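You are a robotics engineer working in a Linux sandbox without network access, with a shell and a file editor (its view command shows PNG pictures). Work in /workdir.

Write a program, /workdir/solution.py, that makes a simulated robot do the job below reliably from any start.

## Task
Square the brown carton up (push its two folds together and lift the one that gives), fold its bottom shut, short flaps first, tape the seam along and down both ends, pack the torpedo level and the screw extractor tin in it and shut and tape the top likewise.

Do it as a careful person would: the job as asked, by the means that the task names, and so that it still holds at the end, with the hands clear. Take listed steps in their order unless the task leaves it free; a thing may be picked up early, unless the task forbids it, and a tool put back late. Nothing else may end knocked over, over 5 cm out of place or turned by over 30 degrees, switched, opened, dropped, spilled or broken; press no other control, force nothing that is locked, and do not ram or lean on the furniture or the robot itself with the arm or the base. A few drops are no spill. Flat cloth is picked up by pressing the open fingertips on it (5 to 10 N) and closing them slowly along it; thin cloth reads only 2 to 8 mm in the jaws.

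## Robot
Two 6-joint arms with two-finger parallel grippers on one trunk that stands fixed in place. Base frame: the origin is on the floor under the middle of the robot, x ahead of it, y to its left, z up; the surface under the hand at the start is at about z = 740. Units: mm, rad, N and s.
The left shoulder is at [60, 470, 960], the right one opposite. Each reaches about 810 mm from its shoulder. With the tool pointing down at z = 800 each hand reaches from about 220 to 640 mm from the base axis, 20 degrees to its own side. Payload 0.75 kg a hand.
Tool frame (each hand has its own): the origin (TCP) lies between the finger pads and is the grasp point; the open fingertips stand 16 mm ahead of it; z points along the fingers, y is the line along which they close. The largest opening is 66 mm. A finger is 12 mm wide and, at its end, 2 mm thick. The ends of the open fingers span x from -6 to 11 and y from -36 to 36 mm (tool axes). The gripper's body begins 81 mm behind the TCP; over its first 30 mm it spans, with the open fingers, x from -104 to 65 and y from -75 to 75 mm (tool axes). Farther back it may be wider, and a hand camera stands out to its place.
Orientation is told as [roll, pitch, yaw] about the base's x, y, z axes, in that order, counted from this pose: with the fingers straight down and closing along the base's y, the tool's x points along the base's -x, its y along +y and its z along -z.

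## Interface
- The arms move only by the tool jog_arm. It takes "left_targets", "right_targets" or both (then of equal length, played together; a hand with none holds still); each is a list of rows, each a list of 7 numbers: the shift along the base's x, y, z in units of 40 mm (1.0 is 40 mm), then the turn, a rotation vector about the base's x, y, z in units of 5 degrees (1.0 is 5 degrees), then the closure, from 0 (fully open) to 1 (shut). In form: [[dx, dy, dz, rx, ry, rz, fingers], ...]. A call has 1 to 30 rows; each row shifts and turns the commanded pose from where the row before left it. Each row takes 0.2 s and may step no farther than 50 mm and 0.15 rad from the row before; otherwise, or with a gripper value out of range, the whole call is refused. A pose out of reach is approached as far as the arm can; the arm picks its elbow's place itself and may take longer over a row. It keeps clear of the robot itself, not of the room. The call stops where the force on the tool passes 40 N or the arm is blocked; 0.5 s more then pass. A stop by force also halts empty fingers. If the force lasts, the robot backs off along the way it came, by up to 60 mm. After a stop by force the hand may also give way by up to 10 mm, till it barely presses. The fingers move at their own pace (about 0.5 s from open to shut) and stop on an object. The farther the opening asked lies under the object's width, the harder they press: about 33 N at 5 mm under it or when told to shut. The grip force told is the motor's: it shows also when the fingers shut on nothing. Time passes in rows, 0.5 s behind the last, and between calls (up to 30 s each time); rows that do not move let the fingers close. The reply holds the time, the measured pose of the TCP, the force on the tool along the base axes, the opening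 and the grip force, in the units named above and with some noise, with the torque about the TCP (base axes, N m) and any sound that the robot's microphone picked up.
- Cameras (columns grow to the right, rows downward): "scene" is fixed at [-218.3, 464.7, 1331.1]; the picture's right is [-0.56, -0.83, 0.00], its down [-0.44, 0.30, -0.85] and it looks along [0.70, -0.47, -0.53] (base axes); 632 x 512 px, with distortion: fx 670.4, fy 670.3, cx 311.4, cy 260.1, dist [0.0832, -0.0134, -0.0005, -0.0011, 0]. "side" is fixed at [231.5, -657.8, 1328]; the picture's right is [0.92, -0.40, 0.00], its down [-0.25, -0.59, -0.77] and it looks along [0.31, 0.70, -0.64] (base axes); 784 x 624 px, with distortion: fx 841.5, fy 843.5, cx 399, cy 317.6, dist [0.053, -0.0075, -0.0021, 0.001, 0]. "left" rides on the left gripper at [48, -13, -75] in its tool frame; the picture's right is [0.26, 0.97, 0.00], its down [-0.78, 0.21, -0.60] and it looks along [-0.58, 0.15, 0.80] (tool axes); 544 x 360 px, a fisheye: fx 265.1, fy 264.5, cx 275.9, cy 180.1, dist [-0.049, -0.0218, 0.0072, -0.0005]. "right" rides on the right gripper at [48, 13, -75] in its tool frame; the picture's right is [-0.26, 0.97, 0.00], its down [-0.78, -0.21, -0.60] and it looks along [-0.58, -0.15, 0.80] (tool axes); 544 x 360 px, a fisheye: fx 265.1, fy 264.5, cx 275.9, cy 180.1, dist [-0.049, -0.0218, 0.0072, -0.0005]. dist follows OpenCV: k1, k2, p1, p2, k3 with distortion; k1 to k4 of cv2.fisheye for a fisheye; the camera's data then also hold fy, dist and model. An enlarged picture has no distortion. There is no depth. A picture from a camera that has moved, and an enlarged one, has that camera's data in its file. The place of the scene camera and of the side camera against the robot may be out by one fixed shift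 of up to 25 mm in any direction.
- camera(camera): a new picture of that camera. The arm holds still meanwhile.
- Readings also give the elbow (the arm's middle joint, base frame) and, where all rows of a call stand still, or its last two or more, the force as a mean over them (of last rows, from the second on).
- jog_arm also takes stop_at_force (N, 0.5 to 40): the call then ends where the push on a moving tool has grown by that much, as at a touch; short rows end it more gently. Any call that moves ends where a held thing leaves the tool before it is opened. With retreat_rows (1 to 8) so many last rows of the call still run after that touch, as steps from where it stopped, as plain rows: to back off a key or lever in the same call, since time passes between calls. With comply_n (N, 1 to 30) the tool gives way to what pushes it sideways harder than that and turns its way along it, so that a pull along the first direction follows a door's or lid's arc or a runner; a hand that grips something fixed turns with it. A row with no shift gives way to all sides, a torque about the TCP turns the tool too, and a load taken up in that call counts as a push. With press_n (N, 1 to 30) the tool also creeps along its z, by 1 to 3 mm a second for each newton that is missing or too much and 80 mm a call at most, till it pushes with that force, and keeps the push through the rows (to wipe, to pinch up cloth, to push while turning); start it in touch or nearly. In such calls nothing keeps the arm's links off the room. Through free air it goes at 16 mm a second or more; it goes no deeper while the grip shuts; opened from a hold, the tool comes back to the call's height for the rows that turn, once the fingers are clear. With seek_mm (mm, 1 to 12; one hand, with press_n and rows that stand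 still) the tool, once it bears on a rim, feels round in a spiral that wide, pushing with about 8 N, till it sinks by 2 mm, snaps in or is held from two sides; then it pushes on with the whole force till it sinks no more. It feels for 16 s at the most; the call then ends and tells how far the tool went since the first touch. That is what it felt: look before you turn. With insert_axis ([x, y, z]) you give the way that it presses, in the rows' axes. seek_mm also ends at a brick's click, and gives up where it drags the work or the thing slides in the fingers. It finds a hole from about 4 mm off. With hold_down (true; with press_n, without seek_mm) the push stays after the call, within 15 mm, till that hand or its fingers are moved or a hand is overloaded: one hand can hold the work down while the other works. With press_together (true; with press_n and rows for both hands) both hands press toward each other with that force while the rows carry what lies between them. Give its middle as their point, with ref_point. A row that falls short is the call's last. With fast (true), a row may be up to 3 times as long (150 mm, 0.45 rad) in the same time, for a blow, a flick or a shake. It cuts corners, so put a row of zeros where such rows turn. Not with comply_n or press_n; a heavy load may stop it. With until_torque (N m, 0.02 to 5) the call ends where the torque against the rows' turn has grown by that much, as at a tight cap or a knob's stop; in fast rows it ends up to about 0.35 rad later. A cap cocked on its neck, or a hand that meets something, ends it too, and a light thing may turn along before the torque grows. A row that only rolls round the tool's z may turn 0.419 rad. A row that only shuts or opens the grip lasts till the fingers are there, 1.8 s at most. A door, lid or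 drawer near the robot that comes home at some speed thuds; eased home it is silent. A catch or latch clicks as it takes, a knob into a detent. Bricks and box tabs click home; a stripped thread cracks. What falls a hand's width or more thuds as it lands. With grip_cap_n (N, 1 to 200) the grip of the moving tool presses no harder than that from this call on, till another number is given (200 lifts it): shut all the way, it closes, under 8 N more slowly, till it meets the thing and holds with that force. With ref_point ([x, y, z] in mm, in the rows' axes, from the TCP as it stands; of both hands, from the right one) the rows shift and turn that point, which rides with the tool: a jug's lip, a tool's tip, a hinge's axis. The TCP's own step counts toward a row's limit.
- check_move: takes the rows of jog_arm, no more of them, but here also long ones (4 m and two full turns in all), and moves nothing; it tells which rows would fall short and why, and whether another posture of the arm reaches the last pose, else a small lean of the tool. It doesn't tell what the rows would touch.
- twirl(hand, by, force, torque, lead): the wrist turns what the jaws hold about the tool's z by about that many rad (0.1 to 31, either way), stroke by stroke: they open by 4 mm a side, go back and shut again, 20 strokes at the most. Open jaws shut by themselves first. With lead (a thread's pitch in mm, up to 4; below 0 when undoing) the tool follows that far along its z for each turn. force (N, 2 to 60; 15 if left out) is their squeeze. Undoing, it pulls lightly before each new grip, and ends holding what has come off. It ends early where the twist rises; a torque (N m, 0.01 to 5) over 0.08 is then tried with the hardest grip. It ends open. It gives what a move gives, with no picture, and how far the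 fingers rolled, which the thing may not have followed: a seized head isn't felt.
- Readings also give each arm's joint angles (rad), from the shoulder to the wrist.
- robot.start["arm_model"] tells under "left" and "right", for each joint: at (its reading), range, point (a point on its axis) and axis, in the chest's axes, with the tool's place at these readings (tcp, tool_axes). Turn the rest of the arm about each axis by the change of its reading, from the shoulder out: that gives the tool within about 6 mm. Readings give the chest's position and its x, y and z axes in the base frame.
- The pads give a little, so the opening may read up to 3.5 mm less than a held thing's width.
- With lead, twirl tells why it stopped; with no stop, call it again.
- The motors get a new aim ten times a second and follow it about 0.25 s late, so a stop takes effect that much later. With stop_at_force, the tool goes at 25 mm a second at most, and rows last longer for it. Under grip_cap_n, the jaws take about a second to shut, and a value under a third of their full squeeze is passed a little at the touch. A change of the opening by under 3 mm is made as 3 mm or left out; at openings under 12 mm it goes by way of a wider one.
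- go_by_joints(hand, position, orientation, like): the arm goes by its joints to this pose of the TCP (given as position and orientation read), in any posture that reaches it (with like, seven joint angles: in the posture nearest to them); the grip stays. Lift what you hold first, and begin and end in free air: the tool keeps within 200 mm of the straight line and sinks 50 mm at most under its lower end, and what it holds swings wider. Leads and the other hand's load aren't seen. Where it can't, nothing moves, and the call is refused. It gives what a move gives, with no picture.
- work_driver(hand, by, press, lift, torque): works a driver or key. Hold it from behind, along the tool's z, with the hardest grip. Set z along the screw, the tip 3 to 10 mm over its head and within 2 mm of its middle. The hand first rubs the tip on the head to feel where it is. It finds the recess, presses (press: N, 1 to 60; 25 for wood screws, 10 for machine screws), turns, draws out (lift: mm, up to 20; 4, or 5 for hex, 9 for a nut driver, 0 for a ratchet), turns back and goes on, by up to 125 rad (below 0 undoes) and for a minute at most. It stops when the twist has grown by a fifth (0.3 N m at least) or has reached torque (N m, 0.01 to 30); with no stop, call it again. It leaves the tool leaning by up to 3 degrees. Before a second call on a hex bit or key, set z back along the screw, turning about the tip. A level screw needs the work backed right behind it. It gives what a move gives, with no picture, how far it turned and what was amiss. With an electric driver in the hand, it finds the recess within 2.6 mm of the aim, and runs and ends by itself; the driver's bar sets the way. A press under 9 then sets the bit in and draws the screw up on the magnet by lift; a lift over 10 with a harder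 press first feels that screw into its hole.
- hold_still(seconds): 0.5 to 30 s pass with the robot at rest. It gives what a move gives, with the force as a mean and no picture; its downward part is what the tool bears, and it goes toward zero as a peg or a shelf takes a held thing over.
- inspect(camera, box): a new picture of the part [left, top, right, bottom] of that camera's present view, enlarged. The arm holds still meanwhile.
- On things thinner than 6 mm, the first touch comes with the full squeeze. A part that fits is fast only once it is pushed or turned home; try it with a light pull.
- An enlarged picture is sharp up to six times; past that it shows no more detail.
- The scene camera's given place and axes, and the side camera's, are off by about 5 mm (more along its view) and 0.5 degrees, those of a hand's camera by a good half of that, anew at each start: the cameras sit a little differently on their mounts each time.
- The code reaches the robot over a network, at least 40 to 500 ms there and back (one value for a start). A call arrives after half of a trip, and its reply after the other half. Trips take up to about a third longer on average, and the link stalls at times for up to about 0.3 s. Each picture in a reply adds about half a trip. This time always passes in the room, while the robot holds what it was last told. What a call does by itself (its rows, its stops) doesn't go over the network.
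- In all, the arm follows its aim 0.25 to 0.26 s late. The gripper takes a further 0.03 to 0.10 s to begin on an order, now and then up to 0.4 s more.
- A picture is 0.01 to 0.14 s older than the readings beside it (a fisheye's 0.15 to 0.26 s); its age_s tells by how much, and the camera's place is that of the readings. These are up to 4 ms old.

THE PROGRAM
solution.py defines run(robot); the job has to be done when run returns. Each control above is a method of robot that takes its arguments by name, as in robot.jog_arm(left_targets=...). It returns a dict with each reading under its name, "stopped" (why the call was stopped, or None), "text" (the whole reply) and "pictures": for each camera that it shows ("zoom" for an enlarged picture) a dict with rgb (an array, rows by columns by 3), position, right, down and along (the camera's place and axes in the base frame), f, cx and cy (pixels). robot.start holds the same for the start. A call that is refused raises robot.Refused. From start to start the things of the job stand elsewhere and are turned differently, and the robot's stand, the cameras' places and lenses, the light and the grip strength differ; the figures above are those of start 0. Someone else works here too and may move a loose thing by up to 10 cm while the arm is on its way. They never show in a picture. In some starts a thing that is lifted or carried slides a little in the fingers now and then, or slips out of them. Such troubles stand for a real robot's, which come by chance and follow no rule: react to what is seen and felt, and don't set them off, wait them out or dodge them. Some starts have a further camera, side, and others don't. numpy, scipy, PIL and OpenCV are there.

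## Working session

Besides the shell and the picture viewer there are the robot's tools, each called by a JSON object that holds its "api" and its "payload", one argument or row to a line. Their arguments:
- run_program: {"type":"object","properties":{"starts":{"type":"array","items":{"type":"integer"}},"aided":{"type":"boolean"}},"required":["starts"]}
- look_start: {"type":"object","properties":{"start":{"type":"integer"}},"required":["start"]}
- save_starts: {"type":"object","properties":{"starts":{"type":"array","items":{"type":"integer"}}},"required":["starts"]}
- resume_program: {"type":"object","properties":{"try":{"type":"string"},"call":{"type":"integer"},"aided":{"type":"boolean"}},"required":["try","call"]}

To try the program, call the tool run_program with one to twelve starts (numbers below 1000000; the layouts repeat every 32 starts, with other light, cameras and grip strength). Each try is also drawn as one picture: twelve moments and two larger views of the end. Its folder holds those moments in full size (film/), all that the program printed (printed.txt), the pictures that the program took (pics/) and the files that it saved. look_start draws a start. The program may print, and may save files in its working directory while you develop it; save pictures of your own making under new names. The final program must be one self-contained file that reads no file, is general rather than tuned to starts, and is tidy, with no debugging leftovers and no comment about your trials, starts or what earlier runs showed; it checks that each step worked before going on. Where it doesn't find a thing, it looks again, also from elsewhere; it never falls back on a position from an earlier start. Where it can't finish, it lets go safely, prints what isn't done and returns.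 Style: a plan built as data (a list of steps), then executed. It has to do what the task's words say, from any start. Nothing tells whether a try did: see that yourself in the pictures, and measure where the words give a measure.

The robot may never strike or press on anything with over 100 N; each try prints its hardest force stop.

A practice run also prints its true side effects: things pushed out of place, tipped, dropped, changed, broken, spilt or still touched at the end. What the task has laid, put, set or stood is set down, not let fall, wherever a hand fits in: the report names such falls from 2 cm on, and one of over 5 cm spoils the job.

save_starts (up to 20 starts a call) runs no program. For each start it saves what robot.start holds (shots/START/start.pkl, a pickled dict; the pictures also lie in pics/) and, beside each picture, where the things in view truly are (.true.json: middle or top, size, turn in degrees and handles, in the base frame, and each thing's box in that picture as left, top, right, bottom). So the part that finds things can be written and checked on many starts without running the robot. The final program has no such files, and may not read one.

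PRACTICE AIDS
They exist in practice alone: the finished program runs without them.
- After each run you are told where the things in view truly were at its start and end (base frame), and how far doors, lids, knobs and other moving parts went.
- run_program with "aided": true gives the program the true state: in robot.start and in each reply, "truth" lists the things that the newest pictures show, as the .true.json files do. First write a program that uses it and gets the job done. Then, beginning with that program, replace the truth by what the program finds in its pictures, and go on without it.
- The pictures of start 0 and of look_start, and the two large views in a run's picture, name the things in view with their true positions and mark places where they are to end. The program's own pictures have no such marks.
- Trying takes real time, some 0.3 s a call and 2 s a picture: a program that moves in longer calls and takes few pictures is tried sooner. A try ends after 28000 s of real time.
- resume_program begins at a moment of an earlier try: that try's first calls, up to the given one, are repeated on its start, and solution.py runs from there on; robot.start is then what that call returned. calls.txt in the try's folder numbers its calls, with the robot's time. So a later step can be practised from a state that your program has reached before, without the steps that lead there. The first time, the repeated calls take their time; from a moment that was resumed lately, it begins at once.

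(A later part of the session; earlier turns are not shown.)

```bash
cd /workdir && cat dev/s2.py dev/s3.py
```

```text
# ---------------------------------------------------------------- loose things

WORK = at(400, -20, TABLE)
SQUARING = at(400, -85, TABLE)
CLEAR_Y = 190.0  # the carton and the hands need the table up to here
HAND_CORNERS = np.array([[-104, 0, -81], [65, 0, -81], [0, 75, -81], [0, -75, -81]])
HOME = {hand: at(380, SIDE[hand] * 330, 1040) @ DOWN for hand in HANDS}


def comfortable(hand, pose, bend=1):
    q = joints_for(hand, pose, bend)
    return stretch(hand, pose) < REACH - 4 and slack(q) > 0.15 and abs(q[4]) > 0.25


def closure(width):
    return 1 - min(width, 66) / 66


def reach_for(thing, pose):
    """The most upright grasp of a thing that the left hand reaches, and that grasp as it is once the fingers have shut."""
    shifts = np.linspace(-1, 1, 5) * (thing.length / 2 - 28)
    options = sorted(product((0, 180), range(-45, 46, 5), range(-28, 29, 7), shifts),
                     key=lambda o: abs(o[1]) + 4 * abs(o[2]) + 0.7 * abs(o[3]) + abs(wrap(heading(pose) + o[0] + 25)) / 100)
    for half_turn, tilt, cant, along in options:
        point = rz(half_turn) @ at(along, 0, 24 + abs(cant) / 3)
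        grasp = point @ rx(cant) @ ry(tilt) @ DOWN
        if carry(grasp, HAND_CORNERS)[:, 2].min() > 15 and comfortable("left", pose @ grasp):
            return grasp, point @ ry(tilt) @ DOWN
    raise Trouble(f"the {thing.name} lies out of reach")


def spine(thing, pose):
    return carry(pose, np.linspace([-thing.length / 2, 0, 0], [thing.length / 2, 0, 0], 9))


def handy(b, thing, pose):
    """Whether a thing at this pose is out of the carton's way and can be taken from straight above."""
    other = TIN if thing is LEVEL else LEVEL
    width, beside = b.things[thing.name].form.width, b.things[other.name]
    gap = np.linalg.norm(spine(thing, pose)[:, None] - spine(other, beside.pose), axis=2).min() - (width + beside.form.width) / 2
    return spine(thing, pose)[:, 1].min() - width / 2 > CLEAR_Y and gap > 25 and stretch("left", pose @ at(z=24) @ DOWN) < REACH - 15


def spot(b, hand, thing):
    """Look for a thing from where the hand is, then from elsewhere. Tells whether it lies where it was thought to."""
    before = b.things[thing.name]
    seen, elsewhere = find([b.view(hand)], thing), list(SEARCH_PLACES[hand])
    b.check(thing, seen)
    stays = seen is not None and before is not None and norm(place(seen.pose) - place(before.pose)) < 15
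    while seen is None and elsewhere:
        b.move({hand: at(z=max(0, 1040 - b.aim[hand][2, 3])) @ b.aim[hand]})
        b.swing({hand: at(*elsewhere.pop(0), 1040) @ DOWN}, rest=1)
        seen = find([b.view(hand)], thing)
    if seen is None:
        raise Trouble(f"the {thing.name} is nowhere to be seen")
    b.things[thing.name] = seen
    return stays and abs(wrap(heading(seen.pose) - heading(before.pose), 180)) < 12


SEARCH_PLACES = {"left": [(400, 260), (440, 120), (300, 40), (500, 330), (300, 420)],
                 "right": [(420, -540), (380, -330), (480, -640), (300, -620), (330, -120)]}


def take(b, thing):
    """Grip a thing with the left hand; gives the grasp in the thing's frame."""
    hand = "left"
    for _ in range(6):
        pose = b.things[thing.name].pose
        b.swing({hand: at(z=40) @ pose @ reach_for(thing, pose)[0] @ at(z=-90)}, grip=0, rest=1)
        if not spot(b, hand, thing):
            continue
        pose, form = b.things[thing.name]
        grasp, held = reach_for(thing, pose)
        near = at(z=20) @ pose @ grasp @ at(z=-30)
        b.swing({hand: near}, grip=closure(form.width + 30))
        b.settle({hand: near})
        b.move({hand: pose @ grasp}, step=10)
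        if norm(place(b.pose(hand)) - place(pose @ grasp)) < 10 and abs(b.fingers(hand, 1) - form.width) < 7:
            b.show('grip', hand)
            return held
        b.show('MISS', hand)
        b.fingers(hand, closure(form.width + 30))
        b.move({hand: at(z=100) @ b.aim[hand]})
    raise Trouble(f"the {thing.name} could not be gripped")


def bring(b, thing, grasp, way):
    """Carry the gripped thing through these poses and set it down at the last. Tells whether it stayed in the fingers."""
    hand, form = "left", b.things[thing.name].form
    held = b.move({hand: [pose @ grasp for pose in way[:-1]]}) and b.width(hand) > form.width - 8
    held = held and b.move({hand: at(z=-3) @ way[-1] @ grasp}, step=10) and b.width(hand) > form.width - 8
    b.show('set' if held else 'DROPPED', hand)
    where = b.pose(hand) @ inv(grasp)
    b.things[thing.name] = Sighting(at(*place(where)[:2], TABLE) @ rz(heading(where)), form)
    b.fingers(hand, closure(form.width + 20))
    b.move({hand: at(z=max(0, 880 - b.aim[hand][2, 3])) @ b.aim[hand]})
    return held


def park(b):
    """Put the things that go into the carton out of its way."""
    spots = [at(x, y, TABLE) for y in (240, 310) for x in range(340, 541, 20)]
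    for thing in sorted((LEVEL, TIN), key=lambda thing: -b.things[thing.name].pose[1, 3]):
        order = spots if thing is LEVEL else sorted(spots, key=lambda goal: (goal[1, 3], -goal[0, 3]))
        for _ in range(5):
            if handy(b, thing, b.things[thing.name].pose):
                break
            grasp = take(b, thing)
            pose = b.things[thing.name].pose
            goals = [goal @ rz(turned) for goal in order if handy(b, thing, goal)
                     for turned in sorted((0, 180), key=lambda angle: abs(wrap(angle - heading(pose))))]
            goal = next(goal for goal in goals if all(slack(joints_for("left", blend(pose, goal, part) @ grasp)) > 0.1
                                                      for part in np.linspace(0, 1, 20)))
            bring(b, thing, grasp, [at(z=45) @ pose, at(z=45) @ goal, goal])
            b.fingers("left", 0)
            spot(b, "left", thing)


# ---------------------------------------------------------------- squaring


def flat_carton(b, views):
    x, y, yaw, score = search(views, BROWN, (274, 410), 10, range(-48, 49, 3))
    guess = [*carry(at(x, y) @ rz(yaw), [0, 85, 0])[:2], yaw]
    found = fit(views, lambda values: lying_shape(*values, 88), guess, [40, 40, 10], BROWN, reaches=(20, 14, 9, 6, 4, 3, 3))
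    b.carton = at(*found.values[:2], TABLE) @ rz(found.values[2])
    b.check('flat', found)


def slide_flat(b):
    """Slide the flat carton to the work place with the fingertips."""
    hand, patch = "right", at(0, -95, 14) @ DOWN @ TIPS
    for _ in range(4):
        b.swing({hand: at(-20, 0, 200) @ b.carton @ patch, "left": HOME["left"]}, grip=0, rest=1)
        flat_carton(b, [b.view(hand)])
        if norm(place(b.carton) - place(SQUARING)) < 20 and abs(heading(b.carton)) < 5:
            return
        b.move({hand: at(z=25) @ b.carton @ patch})
        b.move({hand: [b.carton @ patch] * 3}, step=10, push={hand: [0, 0, -5]}); b.show('press', hand)
        b.move({hand: [blend(b.carton, SQUARING, part) @ patch for part in (0.25, 0.5, 0.75, 1)]}, step=10, push={hand: [0, 0, -5]}); b.show('slid', hand)
        b.move({hand: at(z=40) @ b.aim[hand]}, step=15)
        b.carton = SQUARING
    raise Trouble("no slide")


def square(b):
    flat = b.carton

    def stop(y, z):
        return flat @ at(0, y, z) @ rx(-45) @ DOWN @ TIPS

    def fold(angle):
        return flat @ at(-22, -110 - WIDTH * cosd(angle) - CARD * sind(angle) ** 2, CARD + WIDTH * sind(angle))

    def behind(angle, press, tilt=25):
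        """One finger stands behind the fold, the other hovers over the carton."""
        return (fold(angle) @ at(0, press * cosd(angle), -1 - 7 * min(1, angle / 30) - press * sind(angle) / 2)
                @ rx(lean * max(0, 1 - angle / 50)) @ ry(-tilt) @ rz(-45) @ DOWN @ at(-9.7, 33) @ TIPS)

    def on_top(angle):
        return fold(angle) @ at(46, 47, CARD) @ ry(3) @ rz(-45) @ DOWN @ at(-9.7, -33) @ TIPS

    def span():
        return norm(carry(b.pose("left"), [0, 0, 16]) - carry(b.pose("right"), [9.7, -33, 16]))

    down = {"right": [0, 0, -11]}
    for lean in (-3, -12, 5):
        b.swing({"left": stop(131, 50), "right": at(z=50) @ behind(0, -30)}, grip={"left": 1, "right": 0})
        b.settle({"left": stop(131, 50), "right": at(z=50) @ behind(0, -30)})
        b.move({"left": stop(131, -2), "right": behind(0, -30)}, step=12, touch=HANDS)
        b.move({"right": behind(0, 16)}, step=6, touch=HANDS); b.look('pushed'); print(span())
        b.move({"right": [behind(angle, 15) for angle in range(0, 31, 5)]}, step=10, touch=HANDS); b.look('30'); print(span())
        if span() < 408:
            break
        b.move({"right": [behind(angle, 8) for angle in range(25, -1, -5)] + [behind(0, -30)]}, step=10)
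    else:
        raise Trouble("the carton does not open")
    b.move({"right": [behind(angle, 12) for angle in range(35, 71, 5)]}, step=10, touch=HANDS); b.look('70')
    b.move({"right": [behind(angle, 12) for angle in range(75, 96, 5)]}, step=10, touch=HANDS); b.look('95')
    b.move({"right": behind(96, 0, 13)}, step=6, push=down); b.look('landed')
    b.move({"right": on_top(98)}, step=6, push=down); b.look('on top')
    b.move({"left": [stop(150, 20), stop(230, 130), stop(280, 230)]}, step=15)
    b.move({"right": [on_top(angle) for angle in range(100, 136, 5)]}, step=10, push={"right": [0, 0, -6]}); b.look('135')
    b.move({"right": [on_top(angle) for angle in range(130, 89, -5)] + [at(z=40) @ on_top(90)]}, step=12); b.look('off')


# ---------------------------------------------------------------- turning and short flaps


def fork(hand, frame, x, z, dip, roll=0, depth=0, width=66):
    """A hand at its end of the carton: the lower fingertip lies at x and z on the end wall, `depth` inside it."""
    side = SIDE[hand]
    return frame @ at(x, side * (123.5 - depth), z) @ ry(roll) @ rx(side * (dip - 90)) @ DOWN @ at(y=-side * width / 2) @ TIPS


def forks(*stops):
    return {hand: [fork(hand, *stop) for stop in stops] for hand in HANDS}


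def fork_pair(*stop):
    return {hand: fork(hand, *stop) for hand in HANDS}


def squeeze(frame, force):
    return {hand: -SIDE[hand] * force * frame[:3, 1] for hand in HANDS}


def lying_carton(b, views, skew=0.0):
    guess = [*place(b.carton)[:2], heading(b.carton), skew]
    found = fit(views, lambda values: lying_shape(*values), guess, [20, 20, 6, 8], BROWN, reaches=(20, 14, 9, 6, 4, 3, 3))
    b.carton = at(*found.values[:2], TABLE) @ rz(found.values[2])
    b.check('lying', found); b.need(found.share > 0.5)
    return found.values[3]


def both_views(b):
    return [b.view(hand) for hand in HANDS]


def stand(b):
    b.swing(fork_pair(b.carton @ at(z=215), 0, 0, 35, 0, -90), grip=0, rest=1)
    skew = lying_carton(b, both_views(b), 4)
    lying = b.carton @ at(0, -85 * sind(skew), 88)
    upright = WORK @ at(z=136) @ ry(90)
    b.move(forks((lying, -30, 0, 0, 0, -25)))
    b.settle(fork_pair(lying, -30, 0, 0, 0, -25))
    b.move(forks((lying, -30, 0, 0, 0, 2)), step=8, touch=HANDS)
    b.move(forks(*[(lying, -30, 0, 0, 0, 2)] * 3), push=squeeze(lying, 14)); b.look('squeeze')
    high = [at(z=925 - frame[2, 3]) @ frame for frame in (lying, upright)]
    b.move(forks((high[0], -30, 0, 0, 0, 2)), step=15, push=squeeze(lying, 14))
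    b.move(forks(*[(blend(*high, part), -30, 0, 0, 0, 2) for part in np.linspace(0, 1, 16)[1:]]), push=squeeze(WORK, 14)); b.look('turned')
    b.move(forks((upright, -30, 0, 0, 0, 2)), step=10, push=squeeze(WORK, 14)); b.look('down')
    rim = WORK @ at(z=183)
    b.move(forks(*[(rim, 0, -17, -10, roll, 2) for roll in range(90, -1, -15)]), push=squeeze(WORK, 14)); b.look('rolled')
    b.carton, b.height = WORK, ON_FLAPS


def short_flaps(b):
    """Lever both short flaps in with the upper fingers and crease the right one, so that it stays down."""
    rim = b.carton @ at(z=b.height)
    b.move(forks(*[(rim, 0, -17, dip, 0, 2) for dip in range(0, 67, 11)]), push=squeeze(rim, 14)); b.look('66')
    b.move(forks(*[(rim, 0, -17, 66, 0, -10)] * 3), step=8)

    def deep(depth):
        return {"left": fork("left", rim, 0, -55, 68, 0, depth) @ rz(-20), "right": fork("right", rim, 0, -48, 78, 0, depth, 25) @ rz(20)}

    b.move(deep(-7), step=8, touch=HANDS); b.look('deep')
    b.move(deep(3), step=5, touch=HANDS)
    b.fingers("right", closure(25), touch=HANDS); b.look('pinch')
    b.fingers("right", 0, touch=HANDS)
    b.move(deep(-7), step=5, touch=HANDS)
    b.move(forks((rim, 0, -14, 66, 0, -8)), step=10); b.look('up')


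def swivel(b, goal):
    """Clamp the end walls and slide the carton to another place."""
    start, end = (pose @ at(z=b.height - 14) for pose in (b.carton, goal))
    b.move(forks((start, 0, 0, 66, 0, 2)), step=8, touch=HANDS)
    b.move(forks(*[(start, 0, 0, 66, 0, 2)] * 3), push=squeeze(start, 12))
    for parts in np.linspace(0, 1, 13)[1:].reshape(3, 4):
        frames = [blend(start, end, part) for part in parts]
        b.move(forks(*[(frame, 0, 3, 66, 0, 2) for frame in frames]), step=15, push=squeeze(frames[-1], 12))
    b.move(forks(*[(end, 0, 0, 66, 0, 2)] * 2), push=squeeze(end, 12)); b.look('yawed')
    b.move(forks((end, 0, 0, 66, 0, -10)), step=6)
    b.move(forks((end, 0, 70, 75, 0, -20)), step=12); b.look('out')
    b.carton = goal


TAPING = at(385, -115, TABLE) @ rz(60)
ON_FLAPS, ON_BOTTOM = 183.0, 100.0  # height of the short flaps' hinges


def standing_carton(b, views, upper, tag='standing'):
    """Find the standing carton; gives its skew and the angles of its upper flaps."""
    def shape(values):
        pose = at(values[0], values[1], TABLE + b.height - HINGE_SHORT) @ rz(values[2])
        return carton_shape(pose, values[3], values[4:8], values[8:] + (b.height == ON_BOTTOM) * 90)

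    guess = [*place(b.carton)[:2], heading(b.carton), 0, *upper, 0, 0, 0, 0]
    found = fit(views, shape, guess, [15, 15, 6, 3, 10, 10, 10, 10, 2, 2, 2, 2], BROWN, reaches=(20, 14, 9, 6, 4, 3, 3), inner=0.3)
    b.carton = at(*found.values[:2], TABLE) @ rz(found.values[2])
    b.check(tag, found); b.need(found.share > 0.4)
    return found.values[3], found.values[4:8]


# ---------------------------------------------------------------- long flaps


def reach_in(hand, frame, x, y, z, dip=50, slew=0):
    """A hand that points in from its end of the carton, its fingers closing across the seam."""
    side = SIDE[hand]
    return frame @ at(x, y, z) @ rz(slew) @ rx(side * (dip - 90)) @ rz(-90 * side) @ DOWN @ TIPS


def long_flaps(b):
    def left(x, y, z):
        return reach_in("left", b.carton @ at(z=b.height), x, y, z)

    def near(angle, radius=62, y=25):
        x, z = -85 + radius * sind(angle) - 5 * cosd(angle), 4 + radius * cosd(angle) + 4 * sind(angle)
        return reach_in("right", b.carton @ at(z=b.height), x, y, z, slew=-15)

    def far(angle, radius=58):
        return left(52 - radius * sind(angle) + 3 * cosd(angle), 62, 4 + radius * cosd(angle) + 4 * sind(angle))

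    b.swing({"left": left(40, 190, 110), "right": at(z=70) @ near(-25, 62, -150)}, grip=0, rest=1)
    standing_carton(b, both_views(b), [0, 92, 0, 50])
    b.move({"left": left(72, 150, 110), "right": at(z=70) @ near(-25)}, grip={"left": 0, "right": 1})
    b.settle({"left": left(72, 150, 110), "right": at(z=70) @ near(-25)})
    b.move({"left": [left(72, 85, 50), left(72, 65, 10), left(58, 65, -4)]}, step=10, touch=HANDS); b.look('backstop')
    b.move({"right": [near(-25), near(0), near(15), near(30), near(45), near(60, 60, 20), near(75, 55, 12), near(90, 45, 5)]}, step=10, touch=HANDS)
    b.move({"right": [near(90, 45, 5)] * 3}, push={"right": [0, 0, -15]}); b.look('near flat')
    b.move({"left": [left(66, 65, 10), *(far(angle) for angle in (-12, 0, 15, 30, 45, 60)), far(75, 55), far(90, 52)]}, step=10, touch=HANDS)
    b.move({"left": [far(90, 52)] * 3}, push={"left": [0, 0, -13]}); b.look('far flat')
    b.move({"right": [at(z=40) @ near(90, 45, 5), at(z=110) @ near(90, 45, -120)]}, step=15, grip=0); b.look('off')
```

```bash
cd /workdir && cat dev/s4.py dev/s5.py dev/aid.py dev/m.py dev/e1.py; cat tools/fake.py; cat tools/names.py; ls tools
```

```text
# ---------------------------------------------------------------- tape

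GUN_GRASP = at(-186, 32, -1) @ ry(-36) @ rz(180) @ DOWN
GUN_HELD = at(-186, 32, -1) @ ry(-50) @ rz(180) @ DOWN
UPRIGHT = np.array([[0, 0, -1, 0], [0, -1, 0, 0], [-1, 0, 0, 0], [0, 0, 0, 1.0]])
RAISED = np.radians([0, -4, 82])  # the right arm's first three joints where it turns the gun


def gun_grasp(pose):
    """The grasp of the lying gun, turned as little as the wrist allows; the fingers bring the gun into line."""
    def ease(turned):
        grasp = pose @ at(z=29) @ at(*place(GUN_GRASP)) @ rz(turned) @ at(*-place(GUN_GRASP)) @ GUN_GRASP
        joints = [joints_for("right", at(z=z) @ grasp) for z in (0, 25, 50, 75)]
        return min(min(np.pi - abs(q[3]) - 0.1, q[4], 0.3) for q in joints) - abs(turned) / 1000, grasp

    return max((ease(turned) for turned in range(-18, 19, 3)), key=lambda option: option[0])[1]


def raised(pose):
    return links("right", np.r_[RAISED, joints_for("right", pose)[3:]])[2]


def fetch_gun(b):
    hand = "right"
    for _ in range(6):
        grasp = gun_grasp(b.things[GUN.name].pose)
        above = at(z=75) @ grasp
        if abs(b.joints(hand)[3] - joints_for(hand, above)[3]) > 1:
            b.swing({hand: raised(b.aim[hand])}, grip=0)
            b.swing({hand: raised(above)})
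        b.swing({hand: above}, grip=0, rest=1); b.show('above', hand)
        if not spot(b, hand, GUN):
            continue
        grasp = gun_grasp(b.things[GUN.name].pose)
        b.move({hand: at(z=30) @ grasp}, step=15)
        b.settle({hand: at(z=30) @ grasp})
        b.move({hand: grasp}, step=8)
        b.settle({hand: grasp})
        if abs(b.fingers(hand, 1) - 22) < 4:
            b.rack = b.pose(hand); gs(b, 'gripped')
            b.move({hand: at(z=75) @ grasp}, step=12); gs(b, 'lifted')
            b.swing({hand: raised(b.aim[hand])})
            return
        b.fingers(hand, 0)
        b.move({hand: above})
    raise Trouble("the tape gun could not be gripped")


def return_gun(b):
    hand, above = "right", at(z=75) @ b.rack
    b.swing({hand: raised(b.aim[hand])})
    b.swing({hand: raised(above)})
    b.swing({hand: above}, rest=1); gs(b, 'above')
    b.move({hand: at(z=-3) @ b.rack}, step=10, touch=[hand]); gs(b, 'down')
    b.fingers(hand, 0)
    b.move({hand: above}, step=15)
    b.swing({hand: raised(above)})
    b.swing({hand: HOME[hand]})


def tape(b):
    hand, top = "right", b.carton @ at(z=b.height + 6)

    def gun(y, z, lean):
        return top @ at(0, y, z) @ rx(-lean) @ UPRIGHT @ b.held

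    def roll(stops, along=0, up=0, step=8):
        b.move({hand: [gun(*stop) for stop in stops]}, step=step, touch=[hand], push={hand: top[:3, :3] @ [0, along, up]})

    def press(x, y, z):
        return top @ at(x, y, z) @ ry(50) @ rz(180) @ DOWN @ TIPS

    b.held = GUN_HELD
    b.swing({hand: raised(gun(-165, 30, 0))})
    b.swing({hand: gun(-165, 30, 0)})
    b.move({hand: gun(-160, -62, -5)}, step=15)
    b.held = inv(gs(b, 'before', top)) @ b.pose(hand); b.picture('left'); b.picture('right')
    b.carton = b.mem @ b.upright(); top = b.carton @ at(z=b.height + 6)
    b.point[hand] = place(inv(b.held))
    b.move({hand: gun(-150, -62, -5)}, step=8)
    b.settle({hand: gun(-150, -62, -5)}, within=1.5)
    roll([(-135, -62, -5)] * 3, 10, step=5); gs(b, 'wall', top)
    roll([(-135, -10, -5)], 10, 2); gs(b, 'risen', top)
    roll([(-134, 4, -5), (-130, 13, -5), (-122, 14, -5)], 6, step=5)
    roll([(-110, 12, -5), (-90, 12, -5), (0, 12, -10)], 3, -12); gs(b, 'half', top)
    b.move({"left": [at(z=30) @ b.aim["left"], top @ at(20, 60, 60) @ inv(top) @ b.aim["left"]]})
    b.swing({"left": press(90, 50, 50)}); b.look('shifted')
    b.move({"left": [press(66, 40, 15), press(62, 40, 0)]}, step=10)
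    b.move({"left": [press(62, 40, 0)] * 3}, push={"left": [0, 0, -11]})
    roll([(60, 12, 0), (100, 12, 30), (115, 12, 57)], 3, -11); gs(b, 'end', top)
    roll([(132, 12, 57), (142, 8, 57)], 2, -6, step=5)
    roll([(143, -4, 57), (140, -18, 57)], 0, -3, step=5); gs(b, 'over', top)
    roll([(135, -18, 59)] * 3, -10, -2, step=5)
    roll([(135, -62, 59)], -10, -3); gs(b, 'down', top)
    roll([(135, -62, 45), (137, -62, 33)], -6); gs(b, 'cut', top)
    roll([(165, -60, 35), (170, 40, 30)], step=15)
    b.point[hand] = np.zeros(3)
    b.move({"left": at(z=60) @ b.aim["left"]}, step=15)
    b.swing({"left": HOME["left"]})


# ---------------------------------------------------------------- turning over and packing

PACKING = at(385, 0, TABLE)


def swivel_back(b):
    rim = b.carton @ at(z=b.height)
    b.swing(fork_pair(rim, 0, 80, 66, 0, -25), grip=0, rest=1)
    standing_carton(b, both_views(b), [90] * 4)
    rim = b.carton @ at(z=b.height)
    b.move(forks((rim, 0, 30, 66, 0, -14), (rim, 0, -14, 66, 0, -12)), step=12)
    swivel(b, PACKING)


def turn_over(b):
    def pads(*stops):
        """Both fingertips of each hand side by side on an end wall."""
        return {hand: [frame @ at(0, SIDE[hand] * (123.5 - depth)) @ rx(SIDE[hand] * (dip - 90)) @ rz(90 * SIDE[hand]) @ DOWN @ at(-2) @ TIPS
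                       for frame, dip, depth in stops] for hand in HANDS}

    b.move(forks((b.carton, 0, b.height + 40, 66, 0, -80)))
    b.move(pads((b.carton @ at(z=170), 15, -70)), rest=1)
    standing_carton(b, both_views(b), [90] * 4)
    start, end = b.carton @ at(z=138), PACKING @ at(z=51) @ ry(-180)
    b.move(pads((start, 8, -20)), step=15)
    b.settle({hand: path[0] for hand, path in pads((start, 8, -20)).items()})
    b.move(pads((start, 8, 0)), step=8, touch=HANDS)
    b.move(pads(*[(start, 8, 0)] * 3), push=squeeze(start, 14)); b.look('squeeze')
    b.move(pads((at(z=45) @ start, 3, 0)), step=12, push=squeeze(start, 14)); b.look('lifted')
    b.move(pads(*[(blend(b.carton, PACKING, part) @ at(z=183 - 50 * max(0, 2 * part - 1) ** 2) @ ry(-180 * part), 0, 0) for part in np.linspace(0, 1, 31)[1:]]),
           push=squeeze(PACKING, 14)); b.look('turned')
    b.move(pads((at(z=45) @ end, -15, 0)), step=10, push=squeeze(PACKING, 14)); b.look('15')
    b.move(pads((at(z=25) @ end, -27, 0)), step=10, push=squeeze(PACKING, 14)); b.look('27')
    b.move(pads((at(z=10) @ end, -35, 0)), step=10, push=squeeze(PACKING, 14)); b.look('35')
    b.move(pads((at(z=-3) @ end, -35, 0)), step=10, push=squeeze(PACKING, 14)); b.look('down')
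    b.move(pads((end, -35, -10), (end, -35, -15)), step=6)
    b.move(pads((at(z=30) @ end, -35, -40), (at(z=160) @ end, -35, -80))); b.look('off')
    b.carton, b.height = PACKING, ON_BOTTOM


def open_carton(b):
    b.swing(fork_pair(b.carton @ at(z=215), 0, 0, 35, 0, -90), grip=0, rest=1)
    return standing_carton(b, both_views(b), [0] * 4)


def pack(b, thing, side):
    hand = "left"
    skew, flaps = open_carton(b)
    b.swing({hand: HOME[hand]})

    def inside(x, y, z, cant=0, tilt=0):
        """x is that of the gripper's body, which only just fits between the long flaps."""
        return b.carton @ at(side * x, y, z + 96) @ ry(-side * cant) @ at(z=-96) @ rx(-tilt) @ rz(-90) @ DOWN

    grasp = take(b, thing); print('grasp', I(place(grasp)), grasp[2, 2])
    width = b.things[thing.name].form.width
    b.move({hand: at(z=210) @ b.aim[hand]}, step=20)
    b.swing({hand: inside(0, 12, 238, 0, 6)}); b.look('above')
    b.move({hand: inside(0, 12, 140, 8, 3)}, step=15)
    b.settle({hand: inside(0, 12, 140, 8, 3)}); b.look('entering'); b.picture('left')
    b.move({hand: [inside(0, 20, 80, 12), inside(0, 26, 50, 16), inside(0, 26, 28 + width / 7, 16)]}, step=10); b.look('down')
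    b.fingers(hand, closure(width + 10))
    b.move({hand: [inside(0, 26, 80, 12), inside(0, 20, 140, 8, 3), inside(0, 20, 225, 0, 6)]}, step=15, rest=1); b.look('out'); b.picture('left')
    t = b.T.get(thing.name)
    if t: print('  thing at', I(carry(inv(b.upright()), t['centre'])), t['yaw'], t['tilt'])
    b.move({hand: inside(0, 180, 235, 0, 6)})


def close_top(b):
    open_carton(b)
    rim = b.carton @ at(z=b.height)
    b.move(forks((rim, 0, 20, 15, 0, -50), (rim, 0, -17, 0, 0, -25)))
    b.settle(fork_pair(rim, 0, -17, 0, 0, -25))
    b.move(forks((rim, 0, -17, 0, 0, 2)), step=8, touch=HANDS)

import builtins, time, pickle, base64
np.set_printoptions(precision=2, suppress=True, linewidth=200)
def print(*a,**k):
    with open('log.txt','a') as f: builtins.print(*a,**k,file=f)
def I(v): return '('+' '.join('%d'%round(x) for x in v)+')'
class Dev(Arms):
    strict=True
    def __init__(s,robot):
        super().__init__(robot); s.t0=time.time(); s.warn={}; s.T={}
        if STATE: s.__dict__.update(pickle.loads(base64.b64decode(STATE)))
        if STATE and hasattr(s,'things'): s.things={T.name:s.things[T.name] and Sighting(s.things[T.name][0],T.forms[s.things[T.name][1]]) for T in (LEVEL,TIN,GUN)}
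        s.want=dict(s.aim)
    def dump(s):
        d={k:v for k,v in s.__dict__.items() if k in ('cams','aim','lead','push','grip','mem','errors','carton','things','held','rack','point','height')}
        if 'things' in d: d['things']={n:t and (t.pose,[i for T in (LEVEL,TIN,GUN) for i,f in enumerate(T.forms) if f is t.form][0]) for n,t in d['things'].items()}
        with open('state.txt','a') as f: f.write('%.2f %s\n'%(s.reply['time_s'],base64.b64encode(pickle.dumps(d)).decode()))
    def watch(s,h,beyond,q,before):
        if beyond>2: s.warn[h+' beyond']=max(s.warn.get(h+' beyond',0),round(beyond))
        if slack(q)<0.03: s.warn[h+' limit']=I(np.degrees(q))
        if np.abs(q-before).max()>0.5: s.warn[h+' jump']=I(np.degrees(before))+I(np.degrees(q))
    def move(s,paths,**kw):
        s.dump()
        ok=super().move(paths,**kw)
        s.dump()
        for h,p in paths.items(): s.want[h]=p[-1] if isinstance(p,list) else p
        ex=[l for l in s.reply['text'].split('\n') if not l.startswith(('time_s','left_','right_','chest','left joints','right joints','stops so far'))]
        if ex: print('   TEXT',ex)
        if s.warn: print('   WARN',s.warn); s.warn={}
        if not ok and s.strict and 'left the tool' not in s.reply['text']: raise SystemExit
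        return ok
    def show(s,tag='',*hs):
        print(tag,'t=%.0f/%.0f'%(s.reply['time_s'],time.time()-s.t0),end=' ')
        for h in (hs or HANDS):
            d,r=between(s.want[h],s.pose(h))
            print('|',h[0],I(place(s.pose(h))),'e',I(d),I(np.degrees(r)),'F',I(s.reply[h+'_force']),'w',s.width(h),end=' ')
        print()
    def picture(s,c):
        p=super().picture(c); s.T={t['name'].replace('brown carton ',''):t for t in s.reply.get('truth',[])}; s.__dict__.setdefault('ALL',{}).update(s.T); return p
    def zoom(s,c,box): return s.robot.inspect(camera=c,box=[int(b) for b in box])['pictures']['zoom']
    def st(s):
        T=s.T; c=T.get('brown carton')
        o='   carton %s yaw %s tilt %s'%(I(c['centre']),c['yaw'],c['tilt']) if c else '   '
        w=T.get('left wall') or T.get('right wall')
        o+=' wall %s'%(w and w['now'])
        for e in ('bottom','top'): o+=' %s LRFB '%e+' '.join('%d'%round(T[f'{n} {e} flap']['now']) if f'{n} {e} flap' in T else '?' for n in ('left','right','front','back'))
        g=T.get('red tape gun')
        if g and g['centre'][2]>775: o+=' gun %s %s %s'%(I(g['centre']),g['yaw'],g['tilt'])
        print(o)
    def look(s,tag='',c='side'): s.show(tag); s.picture(c if c in s.cams else 'scene'); s.st()
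    cams=('side','scene','left','right')
    def lying(s):
        c=s.T['brown carton']; return at(c['centre'][0],c['centre'][1],TABLE)@rz(c['yaw']+90)
    def upright(s,nominal=None):
        l=np.array(s.T['left wall']['centre']); r=np.array(s.T['right wall']['centre']); d=l-r
        if d[1]<0: d=-d
        return at(*((l+r)/2)[:2],TABLE)@rz(np.degrees(np.arctan2(-d[0],d[1])))
    def skew(s):
        e=(s.T.get('left top flap') or s.T['right top flap'])['axis']
        return wrap(heading(s.upright())-np.degrees(np.arctan2(e[1],e[0])),180)
    def thing(s,n):
        c=s.T[n]; return at(c['centre'][0],c['centre'][1],TABLE)@rz(c['yaw'])
    def now(s,n): return s.T[n]['now'] if n in s.T else None
    def need(s,ok):
        if not ok: print('ABORT'); raise SystemExit
    def check(s,what,got):
        T=s.T; E=getattr(s,'mem',np.eye(4))
        if isinstance(what,Thing):
            t=T.get(what.name) or T.get('red '+what.name)
            if got is None or t is None: print('  check',what.name,got is not None,t is not None); return
            P=E@at(*t['centre'][:2],TABLE)@rz(t['yaw'])@(at(141.5,-50.5) if what is GUN else at()); w=got.form.width; got=got.pose; D=inv(P)@got
            print('  check',what.name,I(place(got)[:2]),'err',I(place(D)[:2]),'%.1f'%wrap(heading(D),180),w,t['tilt'])
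        else:
            o='  check %s %s share %.2f n %d'%(what,I(got.values),got.share,got.count)
            if what=='flat' and 'back wall' in T: p=flat_truth(T); P=E@at(*p[:2])@rz(p[2]); o+=' true %s %.0f'%(I(place(P)[:2]),heading(P))
            elif 'left wall' in T and 'right wall' in T: P=E@(s.lying() if what=='lying' and 'brown carton' in T else s.upright()); o+=' true %s %.0f'%(I(place(P)[:2]),heading(P))
            print(o); s.st()
def flat_truth(T):
    L=[(n,q) for n,q in (('front bottom flap',(-93.5,0)),('front top flap',(93.5,0)),('back bottom flap',(-93.5,-169.9)),('back top flap',(93.5,-169.9)),('brown carton',(0,0)),('back wall',(0,-169.9)),('left wall',(0,35.1)),('right wall',(0,-205)),('left top flap',(89.8,35.1)),('left bottom flap',(-89.8,35.1)),('right top flap',(89.8,-205)),('right bottom flap',(-89.8,-205))) if n in T]
    P=np.array([T[n]['centre'][:2] for n,q in L]); Q=np.array([q for n,q in L])
    r=least_squares(lambda p:(Q@rz(p[2])[:2,:2].T+p[:2]-P).ravel(),[400,-100,0]); return r.x
def run(robot):
    b=Dev(robot)
    if not STATE: b.cams=b.mem_cams=list(robot.start['pictures'])
    try: main(b)
    except SystemExit: pass
    except Trouble as e: print('TROUBLE',e)
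def truegun(b):
    g=b.T.get('red tape gun')
    if not g: return None
    E=getattr(b,'mem',np.eye(4)); c=carry(E,g['centre']); d=carry(E,g['handles'][0])-c; N=b.pose('right')@inv(GUN_HELD)
    def pose(r): P=turn(r)@N; P[:3,3]=c-P[:3,:3]@[-141.5,50.5,0]; return P
    def res(r):
        P=pose(r); return [*(P[:3,:3]@[-93.9,-17.7,0]-d),np.degrees(np.arccos(P[2,2]))-g['tilt'],*(r*5)]
    return pose(least_squares(res,np.zeros(3)).x)
def gs(b,tag,T=None,c='side'):
    b.show(tag,'right'); b.picture(c if c in b.cams else 'scene'); P=truegun(b); N=b.pose('right')@inv(GUN_HELD); o='     '
    if P is not None: D=inv(N)@P; o+='inhand %s %s '%(I(place(D)),I(np.degrees(between(np.eye(4),D)[1])))
    if T is not None:
        if 'left wall' in b.T and 'right wall' in b.T:
            U=b.mem@b.upright(); D=inv(b.carton)@U; o+='carton %s %.0f '%(I(place(D)[:2]),wrap(heading(D),180)); T=U@rz(180*(abs(heading(D))>90))@at(z=T[2,3]-TABLE)
        if P is not None: Q=inv(T)@P; o+='true %s lean %.0f side %.0f steer %.0f '%(I(place(Q)),np.degrees(np.arctan2(-Q[1,0],-Q[2,0])),np.degrees(np.arcsin(-Q[2,2])),np.degrees(np.arcsin(Q[1,2])))
        o+=str([b.now(n+e+' flap') for e in (' bottom',' top') for n in ('front','back')])
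    print(o)
    return P
def begin(b):
    survey(b); p=flat_truth(b.ALL); b.mem=b.carton@inv(at(*p[:2],TABLE)@rz(p[2])); b.T=b.ALL
    for t in (LEVEL,TIN,GUN): b.check(t,b.things[t.name])
def main(b):
    short_flaps(b,WORK@at(z=183),TAPING@at(z=183),HANDS); b.carton=TAPING
    long_flaps(b,183,[0,98,0,98])
    fetch_gun(b); tape(b,183); return_gun(b)
def main(b):
    b.carton=PACKING
    turn_over(b); pack(b,TIN,-1); pack(b,LEVEL,1); close_top(b); short_flaps(b); swivel(b,TAPING); long_flaps(b); fetch_gun(b); tape(b); return_gun(b)
"""Offline kinematic dry run: python3 tools/fake.py [x y yaw]  (runs main() of solution.py on an ideal robot)"""
import sys, pickle, builtins
src=open('/workdir/solution.py').read()
exec(src)
print=builtins.print
class Fake:
    def __init__(s,start=19):
        s.start=pickle.load(open(f'/workdir/shots/{start}/start.pkl','rb')); s.r={k:v for k,v in s.start.items() if k!='pictures'}
        a=Arms(s); s.P={h:a.pose(h) for h in HANDS}; s.Q={h:[] for h in HANDS}; s.n=0
    def jog_arm(s,**kw):
        for h in HANDS:
            for row in kw.get(h+'_targets',[]):
                P=turn(np.radians(np.array(row[3:6])*5))@s.P[h]; P[:3,3]=place(s.P[h])+np.array(row[:3])*40; s.P[h]=P
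                q=joints_for(h,P,s.r[h+'_joint angles'][5]); s.Q[h].append([*np.degrees(q),stretch(h,P)])
                s.r={**s.r,h+'_position':place(P).copy(),h+'_orientation':Rotation.from_matrix((P@DOWN)[:3,:3]).as_euler('xyz'),h+'_joint angles':np.insert(q,2,0),h+'_width':66*(1-row[6])}
        s.r['time_s']+=0.2*len(kw.get('left_targets',kw.get('right_targets')))+0.7; s.r['text']='time_s'; s.r['stopped']=None
        return s.r
    def camera(s,camera): return {**s.r,'pictures':{camera:None},'truth':[]}
class Dry(Dev):
    U=at(*map(float,(sys.argv[1:3] or (415,-26))),TABLE)@rz(float(sys.argv[3]) if len(sys.argv)>3 else 0)
    def show(s,tag='',*a):
        o='%-10s t=%3d'%(tag,s.reply['time_s'])
        for h in HANDS:
            Q=np.array(s.robot.Q[h]); s.robot.Q[h]=[]
            o+=' | '+h[0]+(' '.join('%4d..%-4d'%(Q[:,i].min(),Q[:,i].max()) for i in (2,3,4,5,6)) if len(Q) else ' '*54)
        print(o)
    def st(s): pass
    def dump(s): pass
    def zoom(s,*a): pass
    def upright(s,nominal=None): return s.U if nominal is None else nominal
    def thing(s,n): return at(430,-580,TABLE)@rz(5)
    def skew(s): return -6
    def lying(s): return at(361,-110,TABLE)@rz(-2)
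    def need(s,ok): pass
    def now(s,n): return 90
FRICTION=FRICTION*0
main(Dry(Fake()))
"""undefined global names in solution.py"""
import symtable,builtins,sys
src=open('/workdir/solution.py').read(); top=symtable.symtable(src,'s','exec'); known={s.get_name() for s in top.get_symbols() if s.is_assigned() or s.is_imported() or s.is_namespace()}|set(dir(builtins))
def walk(t):
    for s in t.get_symbols():
        if s.is_global() and s.is_referenced() and s.get_name() not in known: print('UNDEFINED',s.get_name(),'in',t.get_name())
    for c in t.get_children(): walk(c)
walk(top); exec(src,{})
fake.py
kin.py
lay.py
mont.py
names.py
u.py
v.py
```

```bash
cd /workdir && ls runs | tail -12 && cat runs/064*/printed.txt $(find runs/064* -name log.txt) | cut -c1-200 | tail -120; cat /tmp/lay2.py; python3 /tmp/lay2.py
```

```text
053_start19
054_start19
055_start19
056_start19
057_start19
058_start19
059_start19
060_start19
061_start19
062_start19
063_start19
064_start19
  check standing (381 -9 1 3 88 90 87 90 0 1 0 1) share 0.80 n 125 true (382 -9) 1
   carton (290 -8 876) yaw -89.0 tilt 90 wall 87.8 bottom LRFB 90 90 90 90 top LRFB 0 0 2 0
squeeze t=393/18 | l (378 132 880) e (0 1 1) (-1 0 0) F (-12 28 8) w 66.1 | r (390 -151 879) e (6 -3 1) (1 0 -1) F (-5 -24 4) w 66.1 
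   carton (294 -12 876) yaw -88.0 tilt 90 wall 87.8 bottom LRFB 90 90 90 90 top LRFB 0 0 1 1
lifted t=394/22 | l (376 131 915) e (-2 0 -7) (1 0 -1) F (6 16 -10) w 66.1 | r (389 -151 918) e (5 -3 -4) (0 1 -1) F (12 -14 -9) w 66.1 
   carton (293 -13 916) yaw -88.0 tilt 90 wall 87.8 bottom LRFB 90 90 90 90 top LRFB 0 0 1 1
turned t=402/37 | l (391 142 874) e (6 2 -1) (2 1 1) F (-6 20 6) w 66.1 | r (384 -139 875) e (-1 0 0) (-2 0 0) F (-10 -22 6) w 66.1 
   carton (468 0 868) yaw -92.0 tilt 89 wall 87.8 bottom LRFB 90 90 90 90 top LRFB 0 0 1 1
15 t=404/41 | l (388 142 840) e (3 3 -2) (2 1 1) F (4 16 -9) w 66.1 | r (382 -139 838) e (-3 0 -4) (-1 0 1) F (0 -15 -10) w 66.1 
   carton (465 0 827) yaw -91.0 tilt 89 wall 87.8 bottom LRFB 90 90 90 90 top LRFB 0 0 1 1
27 t=406/47 | l (387 139 822) e (2 2 -3) (2 1 0) F (-2 19 -9) w 66.1 | r (387 -139 823) e (2 -2 -2) (-2 1 0) F (-3 -19 -8) w 66.1 
   carton (445 -3 792) yaw -92.0 tilt 90 wall 87.9 bottom LRFB 90 90 90 90 top LRFB 0 0 ? 1
35 t=408/52 | l (387 138 809) e (2 3 -3) (2 1 0) F (-2 19 -9) w 66.1 | r (387 -138 809) e (2 -3 -2) (-2 1 0) F (-3 -18 -9) w 66.1 
   carton (445 -3 792) yaw -92.0 tilt 90 wall 87.8 bottom LRFB 90 90 90 90 top LRFB 0 0 ? 1
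down t=409/55 | l (387 138 800) e (2 3 1) (2 1 0) F (-8 23 6) w 66.1 | r (389 -138 801) e (4 -2 3) (-1 0 0) F (-7 -21 5) w 66.1 
   carton (445 -2 792) yaw -92.0 tilt 90 wall 87.8 bottom LRFB 90 90 90 90 top LRFB 0 0 ? 1
off t=413/61 | l (388 213 965) e (3 -2 3) (0 -1 0) F (0 -2 -8) w 66.1 | r (390 -213 964) e (5 2 2) (0 0 0) F (-1 1 -8) w 66.1 
   carton (445 -3 792) yaw -92.0 tilt 90 wall 87.8 bottom LRFB 90 90 90 90 top LRFB 0 0 0 1
  check standing (363 1 -2 -2 0 1 0 1 0 0 0 0) share 0.84 n 183 true (363 0) -2
   carton (445 -3 792) yaw -92.0 tilt 90 wall 87.8 bottom LRFB 90 90 90 90 top LRFB 0 0 0 1
  check screw extractor tin (536 241) err (1 -2) 0.0 52 0
grip t=429/83 | l (533 241 762) e (0 0 -1) (0 0 0) F (9 -5 8) w 51.5 
grasp (0 0 24) -1.0
above t=436/91 | l (364 12 998) e (0 0 20) (-1 1 0) F (-7 10 -6) w 51.5 | r (385 -207 997) e (0 1 6) (-1 0 1) F (3 1 -4) w 66.1 
   carton (445 -3 792) yaw -92.0 tilt 90 wall 87.8 bottom LRFB 90 ? 90 90 top LRFB 0 0 0 1
entering t=440/97 | l (349 15 875) e (-1 2 -6) (1 1 0) F (12 -18 -2) w 51.5 | r (385 -206 998) e (0 1 6) (-1 -1 1) F (2 1 -3) w 66.1 
   carton (445 -3 792) yaw -92.0 tilt 90 wall 87.8 bottom LRFB 90 ? 90 90 top LRFB 0 0 0 1
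down t=443/103 | l (337 31 784) e (-1 3 4) (0 0 1) F (2 -4 2) w 51.5 | r (385 -206 998) e (0 1 7) (-1 -1 1) F (4 1 -2) w 66.1 
   carton (445 -3 792) yaw -92.0 tilt 90 wall 87.8 bottom LRFB 90 90 90 90 top LRFB 0 0 0 1
out t=449/110 | l (368 13 960) e (4 -8 -5) (0 0 -1) F (-1 2 -6) w 61.6 | r (385 -206 999) e (0 1 7) (-1 -1 1) F (3 1 -3) w 66.1 
   carton (445 -3 792) yaw -92.0 tilt 90 wall 87.8 bottom LRFB 90 90 90 90 top LRFB 0 0 0 1
  thing at (-31 25 22) 88.0 3
  check standing (363 0 -2 -2 2 2 0 1 0 0 0 0) share 0.81 n 184 true (363 0) -2
   carton (445 -3 792) yaw -92.0 tilt 90 wall 87.8 bottom LRFB 90 90 90 90 top LRFB 0 0 0 1
  check torpedo level (338 242) err (5 -1) 0.4 22 0
grip t=467/135 | l (338 244 762) e (0 0 -1) (0 0 0) F (-2 1 6) w 21.3 
grasp (0 0 24) -1.0
above t=474/142 | l (363 12 973) e (0 0 -5) (1 2 0) F (-13 20 -8) w 21.3 | r (350 -207 993) e (-4 0 1) (-1 0 0) F (6 1 -2) w 66.1 
   carton (445 -3 792) yaw -92.0 tilt 90 wall 87.8 bottom LRFB 90 90 90 90 top LRFB 0 0 0 1
entering t=477/147 | l (378 11 880) e (1 -1 0) (0 0 0) F (-9 13 -1) w 21.3 | r (350 -207 993) e (-4 0 2) (-1 0 0) F (4 2 -2) w 66.1 
   carton (445 -3 792) yaw -92.0 tilt 90 wall 87.8 bottom LRFB 90 90 90 90 top LRFB 0 0 0 1
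down t=481/153 | l (388 28 777) e (-2 3 2) (0 0 0) F (2 -3 5) w 21.3 | r (350 -207 993) e (-4 0 2) (-1 0 0) F (5 2 -2) w 66.1 
   carton (445 -3 792) yaw -92.0 tilt 90 wall 87.8 bottom LRFB 90 90 90 90 top LRFB 0 0 0 1
out t=487/161 | l (368 15 959) e (5 -6 -6) (1 0 0) F (-2 1 -7) w 32.2 | r (350 -207 994) e (-4 0 2) (-1 0 0) F (3 2 -2) w 66.1 
   carton (445 -3 792) yaw -92.0 tilt 90 wall 87.8 bottom LRFB 90 90 90 90 top LRFB 0 0 0 1
  thing at (27 23 26) 86.0 0
  check standing (363 0 -2 -2 2 2 0 1 0 0 0 0) share 0.83 n 190 true (363 0) -2
   carton (445 -3 792) yaw -92.0 tilt 90 wall 87.8 bottom LRFB 90 90 90 90 top LRFB 0 0 0 1
66 t=502/181 | l (372 101 851) e (5 3 0) (0 0 0) F (-9 28 2) w 66.1 | r (360 -99 849) e (2 -2 -2) (0 0 1) F (-12 -29 1) w 66.1 
   carton (448 -3 792) yaw -93.0 tilt 90 wall 87.8 bottom LRFB 90 90 90 90 top LRFB 83 86 0 1
deep t=506/188 | l (367 106 812) e (0 0 0) (1 0 0) F (-8 8 5) w 66.1 | r (359 -120 812) e (1 1 1) (0 0 1) F (-8 -9 5) w 66.1 
   carton (447 -3 792) yaw -92.0 tilt 90 wall 87.8 bottom LRFB 90 90 90 90 top LRFB 124 141 0 1
pinch t=510/196 | l (371 103 811) e (4 6 -2) (1 0 0) F (-10 15 7) w 66.1 | r (362 -119 807) e (4 -8 -3) (-2 0 1) F (-6 -14 7) w 23.5 
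   carton (451 -1 792) yaw -92.0 tilt 90 wall 87.8 bottom LRFB 90 90 90 90 top LRFB 123 164 0 1
up t=515/207 | l (369 111 848) e (2 3 -7) (1 1 0) F (-1 0 -7) w 66.1 | r (359 -112 847) e (1 -4 -7) (-1 1 0) F (9 10 -4) w 65.8 
   carton (451 -3 792) yaw -91.0 tilt 90 wall 87.8 bottom LRFB 90 90 90 90 top LRFB 84 90 0 1
yawed t=525/227 | l (300 -66 855) e (-1 0 1) (2 -1 0) F (-9 0 8) w 66.1 | r (471 -167 855) e (2 -3 1) (0 1 1) F (12 -7 6) w 66.1 
   carton (421 -34 792) yaw -29.0 tilt 90 wall 87.9 bottom LRFB 90 90 90 90 top LRFB 80 90 0 1
out t=528/235 | l (284 -61 918) e (-1 -3 -2) (0 0 0) F (-1 2 -7) w 66.1 | r (486 -171 913) e (0 2 -7) (0 1 0) F (-3 -2 -8) w 65.8 
   carton (421 -32 792) yaw -28.0 tilt 90 wall 87.8 bottom LRFB 90 90 90 90 top LRFB 74 90 0 1
  check standing (387 -107 62 -4 0 90 -1 46 0 0 0 0) share 0.80 n 185 true (387 -108) 62
   carton (421 -32 792) yaw -28.0 tilt 90 wall 87.8 bottom LRFB 90 ? 90 90 top LRFB 74 90 0 1
backstop t=542/253 | l (355 -23 869) e (6 -3 21) (-2 -2 -1) F (-5 16 17) w 66.1 | r (318 -204 978) e (1 0 -3) (0 0 0) F (1 0 4) w 0.0 
   carton (425 -41 792) yaw -28.0 tilt 90 wall 88.2 bottom LRFB 90 ? 90 90 top LRFB 81 90 5 1
   TEXT ['stopped in row 18 (right hand): the force on the tool passed its limit at 40 N (the readings are from after the stop); the commanded pose is now the measured one']
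exec(open('/workdir/solution.py').read())
import builtins,json,glob
L={}
for s in range(32):
    T={}
    for f in glob.glob(f'/workdir/shots/{s}/pics/*.true.json'):
        d=json.load(open(f)); d=d if isinstance(d,list) else d.get('things',d.get('truth'))
        for t in d: T[t['name'].replace('brown carton ','')]=t
    p=flat_truth(T); C=at(*p[:2],TABLE)@rz(p[2]); g=T.get('red tape gun')
    o='%2d carton %s %3d'%(s,I(p[:2]),p[2]); L[s]=dict(carton=C)
    if g:
        G=at(*g['centre'][:2],TABLE)@rz(g['yaw'])@at(141.5,-50.5); L[s]['gun']=G
        pts=carry(G,np.concatenate([GUN_SHAPE.reshape(-1,3),[[12,0,0],[0,-12,0],[0,30,0]]]))
        o+=' gun %s %3d ymax %d at x %d grip %s'%(I(g['centre'][:2]),g['yaw'],pts[:,1].max(),pts[pts[:,1].argmax(),0],I(carry(G,[-186,32,0])[:2]))
    for n in ('torpedo level','screw extractor tin','leaflet'):
        t=T.get(n); o+=' | '+(I(t['centre'][:2])+' %d'%t['yaw'] if t else '?')
        if t: L[s][n]=at(*t['centre'][:2],TABLE)@rz(t['yaw'])
    builtins.print(o)
pickle.dump(L,open('/tmp/lay.pkl','wb'))
 0 carton (398 5)   4 | (363 255) -127 | (561 339) -69 | (723 -59) -80
 1 carton (370 -115)   0 gun (414 -563)   5 ymax -496 at x 445 grip (371 -585) | (346 59) 152 | (469 207) -39 | ?
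 2 carton (478 -97)  -2 | (447 177) 58 | (581 135) -61 | ?
 3 carton (418 -4)  -2 | (353 262) 47 | (515 284) -47 | (726 -15) -84
 4 carton (389 -195)  -2 gun (481 -548) -13 ymax -494 at x 510 grip (433 -556) | (278 67) -41 | (540 95) 148 | (799 -223) -92
 5 carton (365 -68) -14 | (439 254) 108 | (275 212) 144 | (682 -158) -98
 6 carton (462 -243)  22 gun (423 -650)  19 ymax -575 at x 458 grip (387 -682) | (358 -20) 170 | (429 136) -157 | ?
 7 carton (333 -73)  16 | (469 127) -14 | (541 257) 87 | ?
 8 carton (455 -105)  -3 gun (478 -534)  -1 ymax -471 at x 516 grip (433 -552) | (411 160) 34 | (650 223) 102 | ?
 9 carton (475 -65)  14 | (426 240) -152 | (624 194) 46 | ?
10 carton (370 -215)   0 gun (413 -663)   5 ymax -596 at x 444 grip (370 -685) | (317 5) -19 | (534 -29) 50 | ?
11 carton (433 -107)   0 | (401 202) -78 | (536 162) 58 | ?
12 carton (429 -99)  -7 | (390 160) -95 | (630 112) 15 | ?
13 carton (435 -73)  -9 | (413 282) 121 | (592 241) -158 | ?
14 carton (295 -70)   5 | (466 81) -95 | (569 10) 102 | (724 -292) -79
15 carton (480 -161)  12 | (297 48) 172 | (582 81) -74 | ?
16 carton (441 -201) -18 gun (450 -638)  24 ymax -560 at x 479 grip (417 -673) | (378 178) 112 | (664 112) -4 | (706 -253) -103
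17 carton (424 -177) -15 gun (409 -575)   2 ymax -510 at x 444 grip (365 -595) | (433 144) -107 | (291 66) 74 | ?
18 carton (429 -217)   2 gun (513 -613)   5 ymax -546 at x 544 grip (470 -635) | (480 122) 180 | (451 -19) 116 | ?
19 carton (356 -142)  -1 | (343 150) -143 | (520 143) -100 | ?
20 carton (431 -89) -10 | (472 152) -78 | (599 135) 101 | ?
21 carton (475 -163)  19 | (442 96) -139 | (603 137) -19 | (811 -227) -86
22 carton (460 -168)   1 | (379 9) -163 | (427 105) -178 | ?
23 carton (470 -65)   0 | (383 206) -122 | (679 181) -157 | ?
24 carton (420 -165)   0 gun (463 -613)   5 ymax -546 at x 494 grip (420 -635) | (654 104) -88 | (353 1) -172 | ?
25 carton (433 -127)   0 | (295 68) 3 | (549 141) 117 | (690 -160) -93
26 carton (406 -239)  -4 gun (309 -631)   3 ymax -565 at x 343 grip (266 -652) | (286 -8) 136 | (533 32) 82 | ?
27 carton (420 -65)   0 | (617 55) 100 | (599 206) 18 | ?
28 carton (407 -123)   0 | (393 86) -150 | (432 210) -179 | (725 -133) -76
29 carton (355 -54) -13 | (356 171) -51 | (455 290) 175 | ?
30 carton (388 -113)   0 gun (483 -511) -14 ymax -457 at x 513 grip (435 -518) | (322 72) 10 | (541 154) -58 | ?
31 carton (389 -139)  13 gun (391 -534)   3 ymax -468 at x 425 grip (348 -555) | (297 102) 142 | (591 165) 166 | (747 -187) -98
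```

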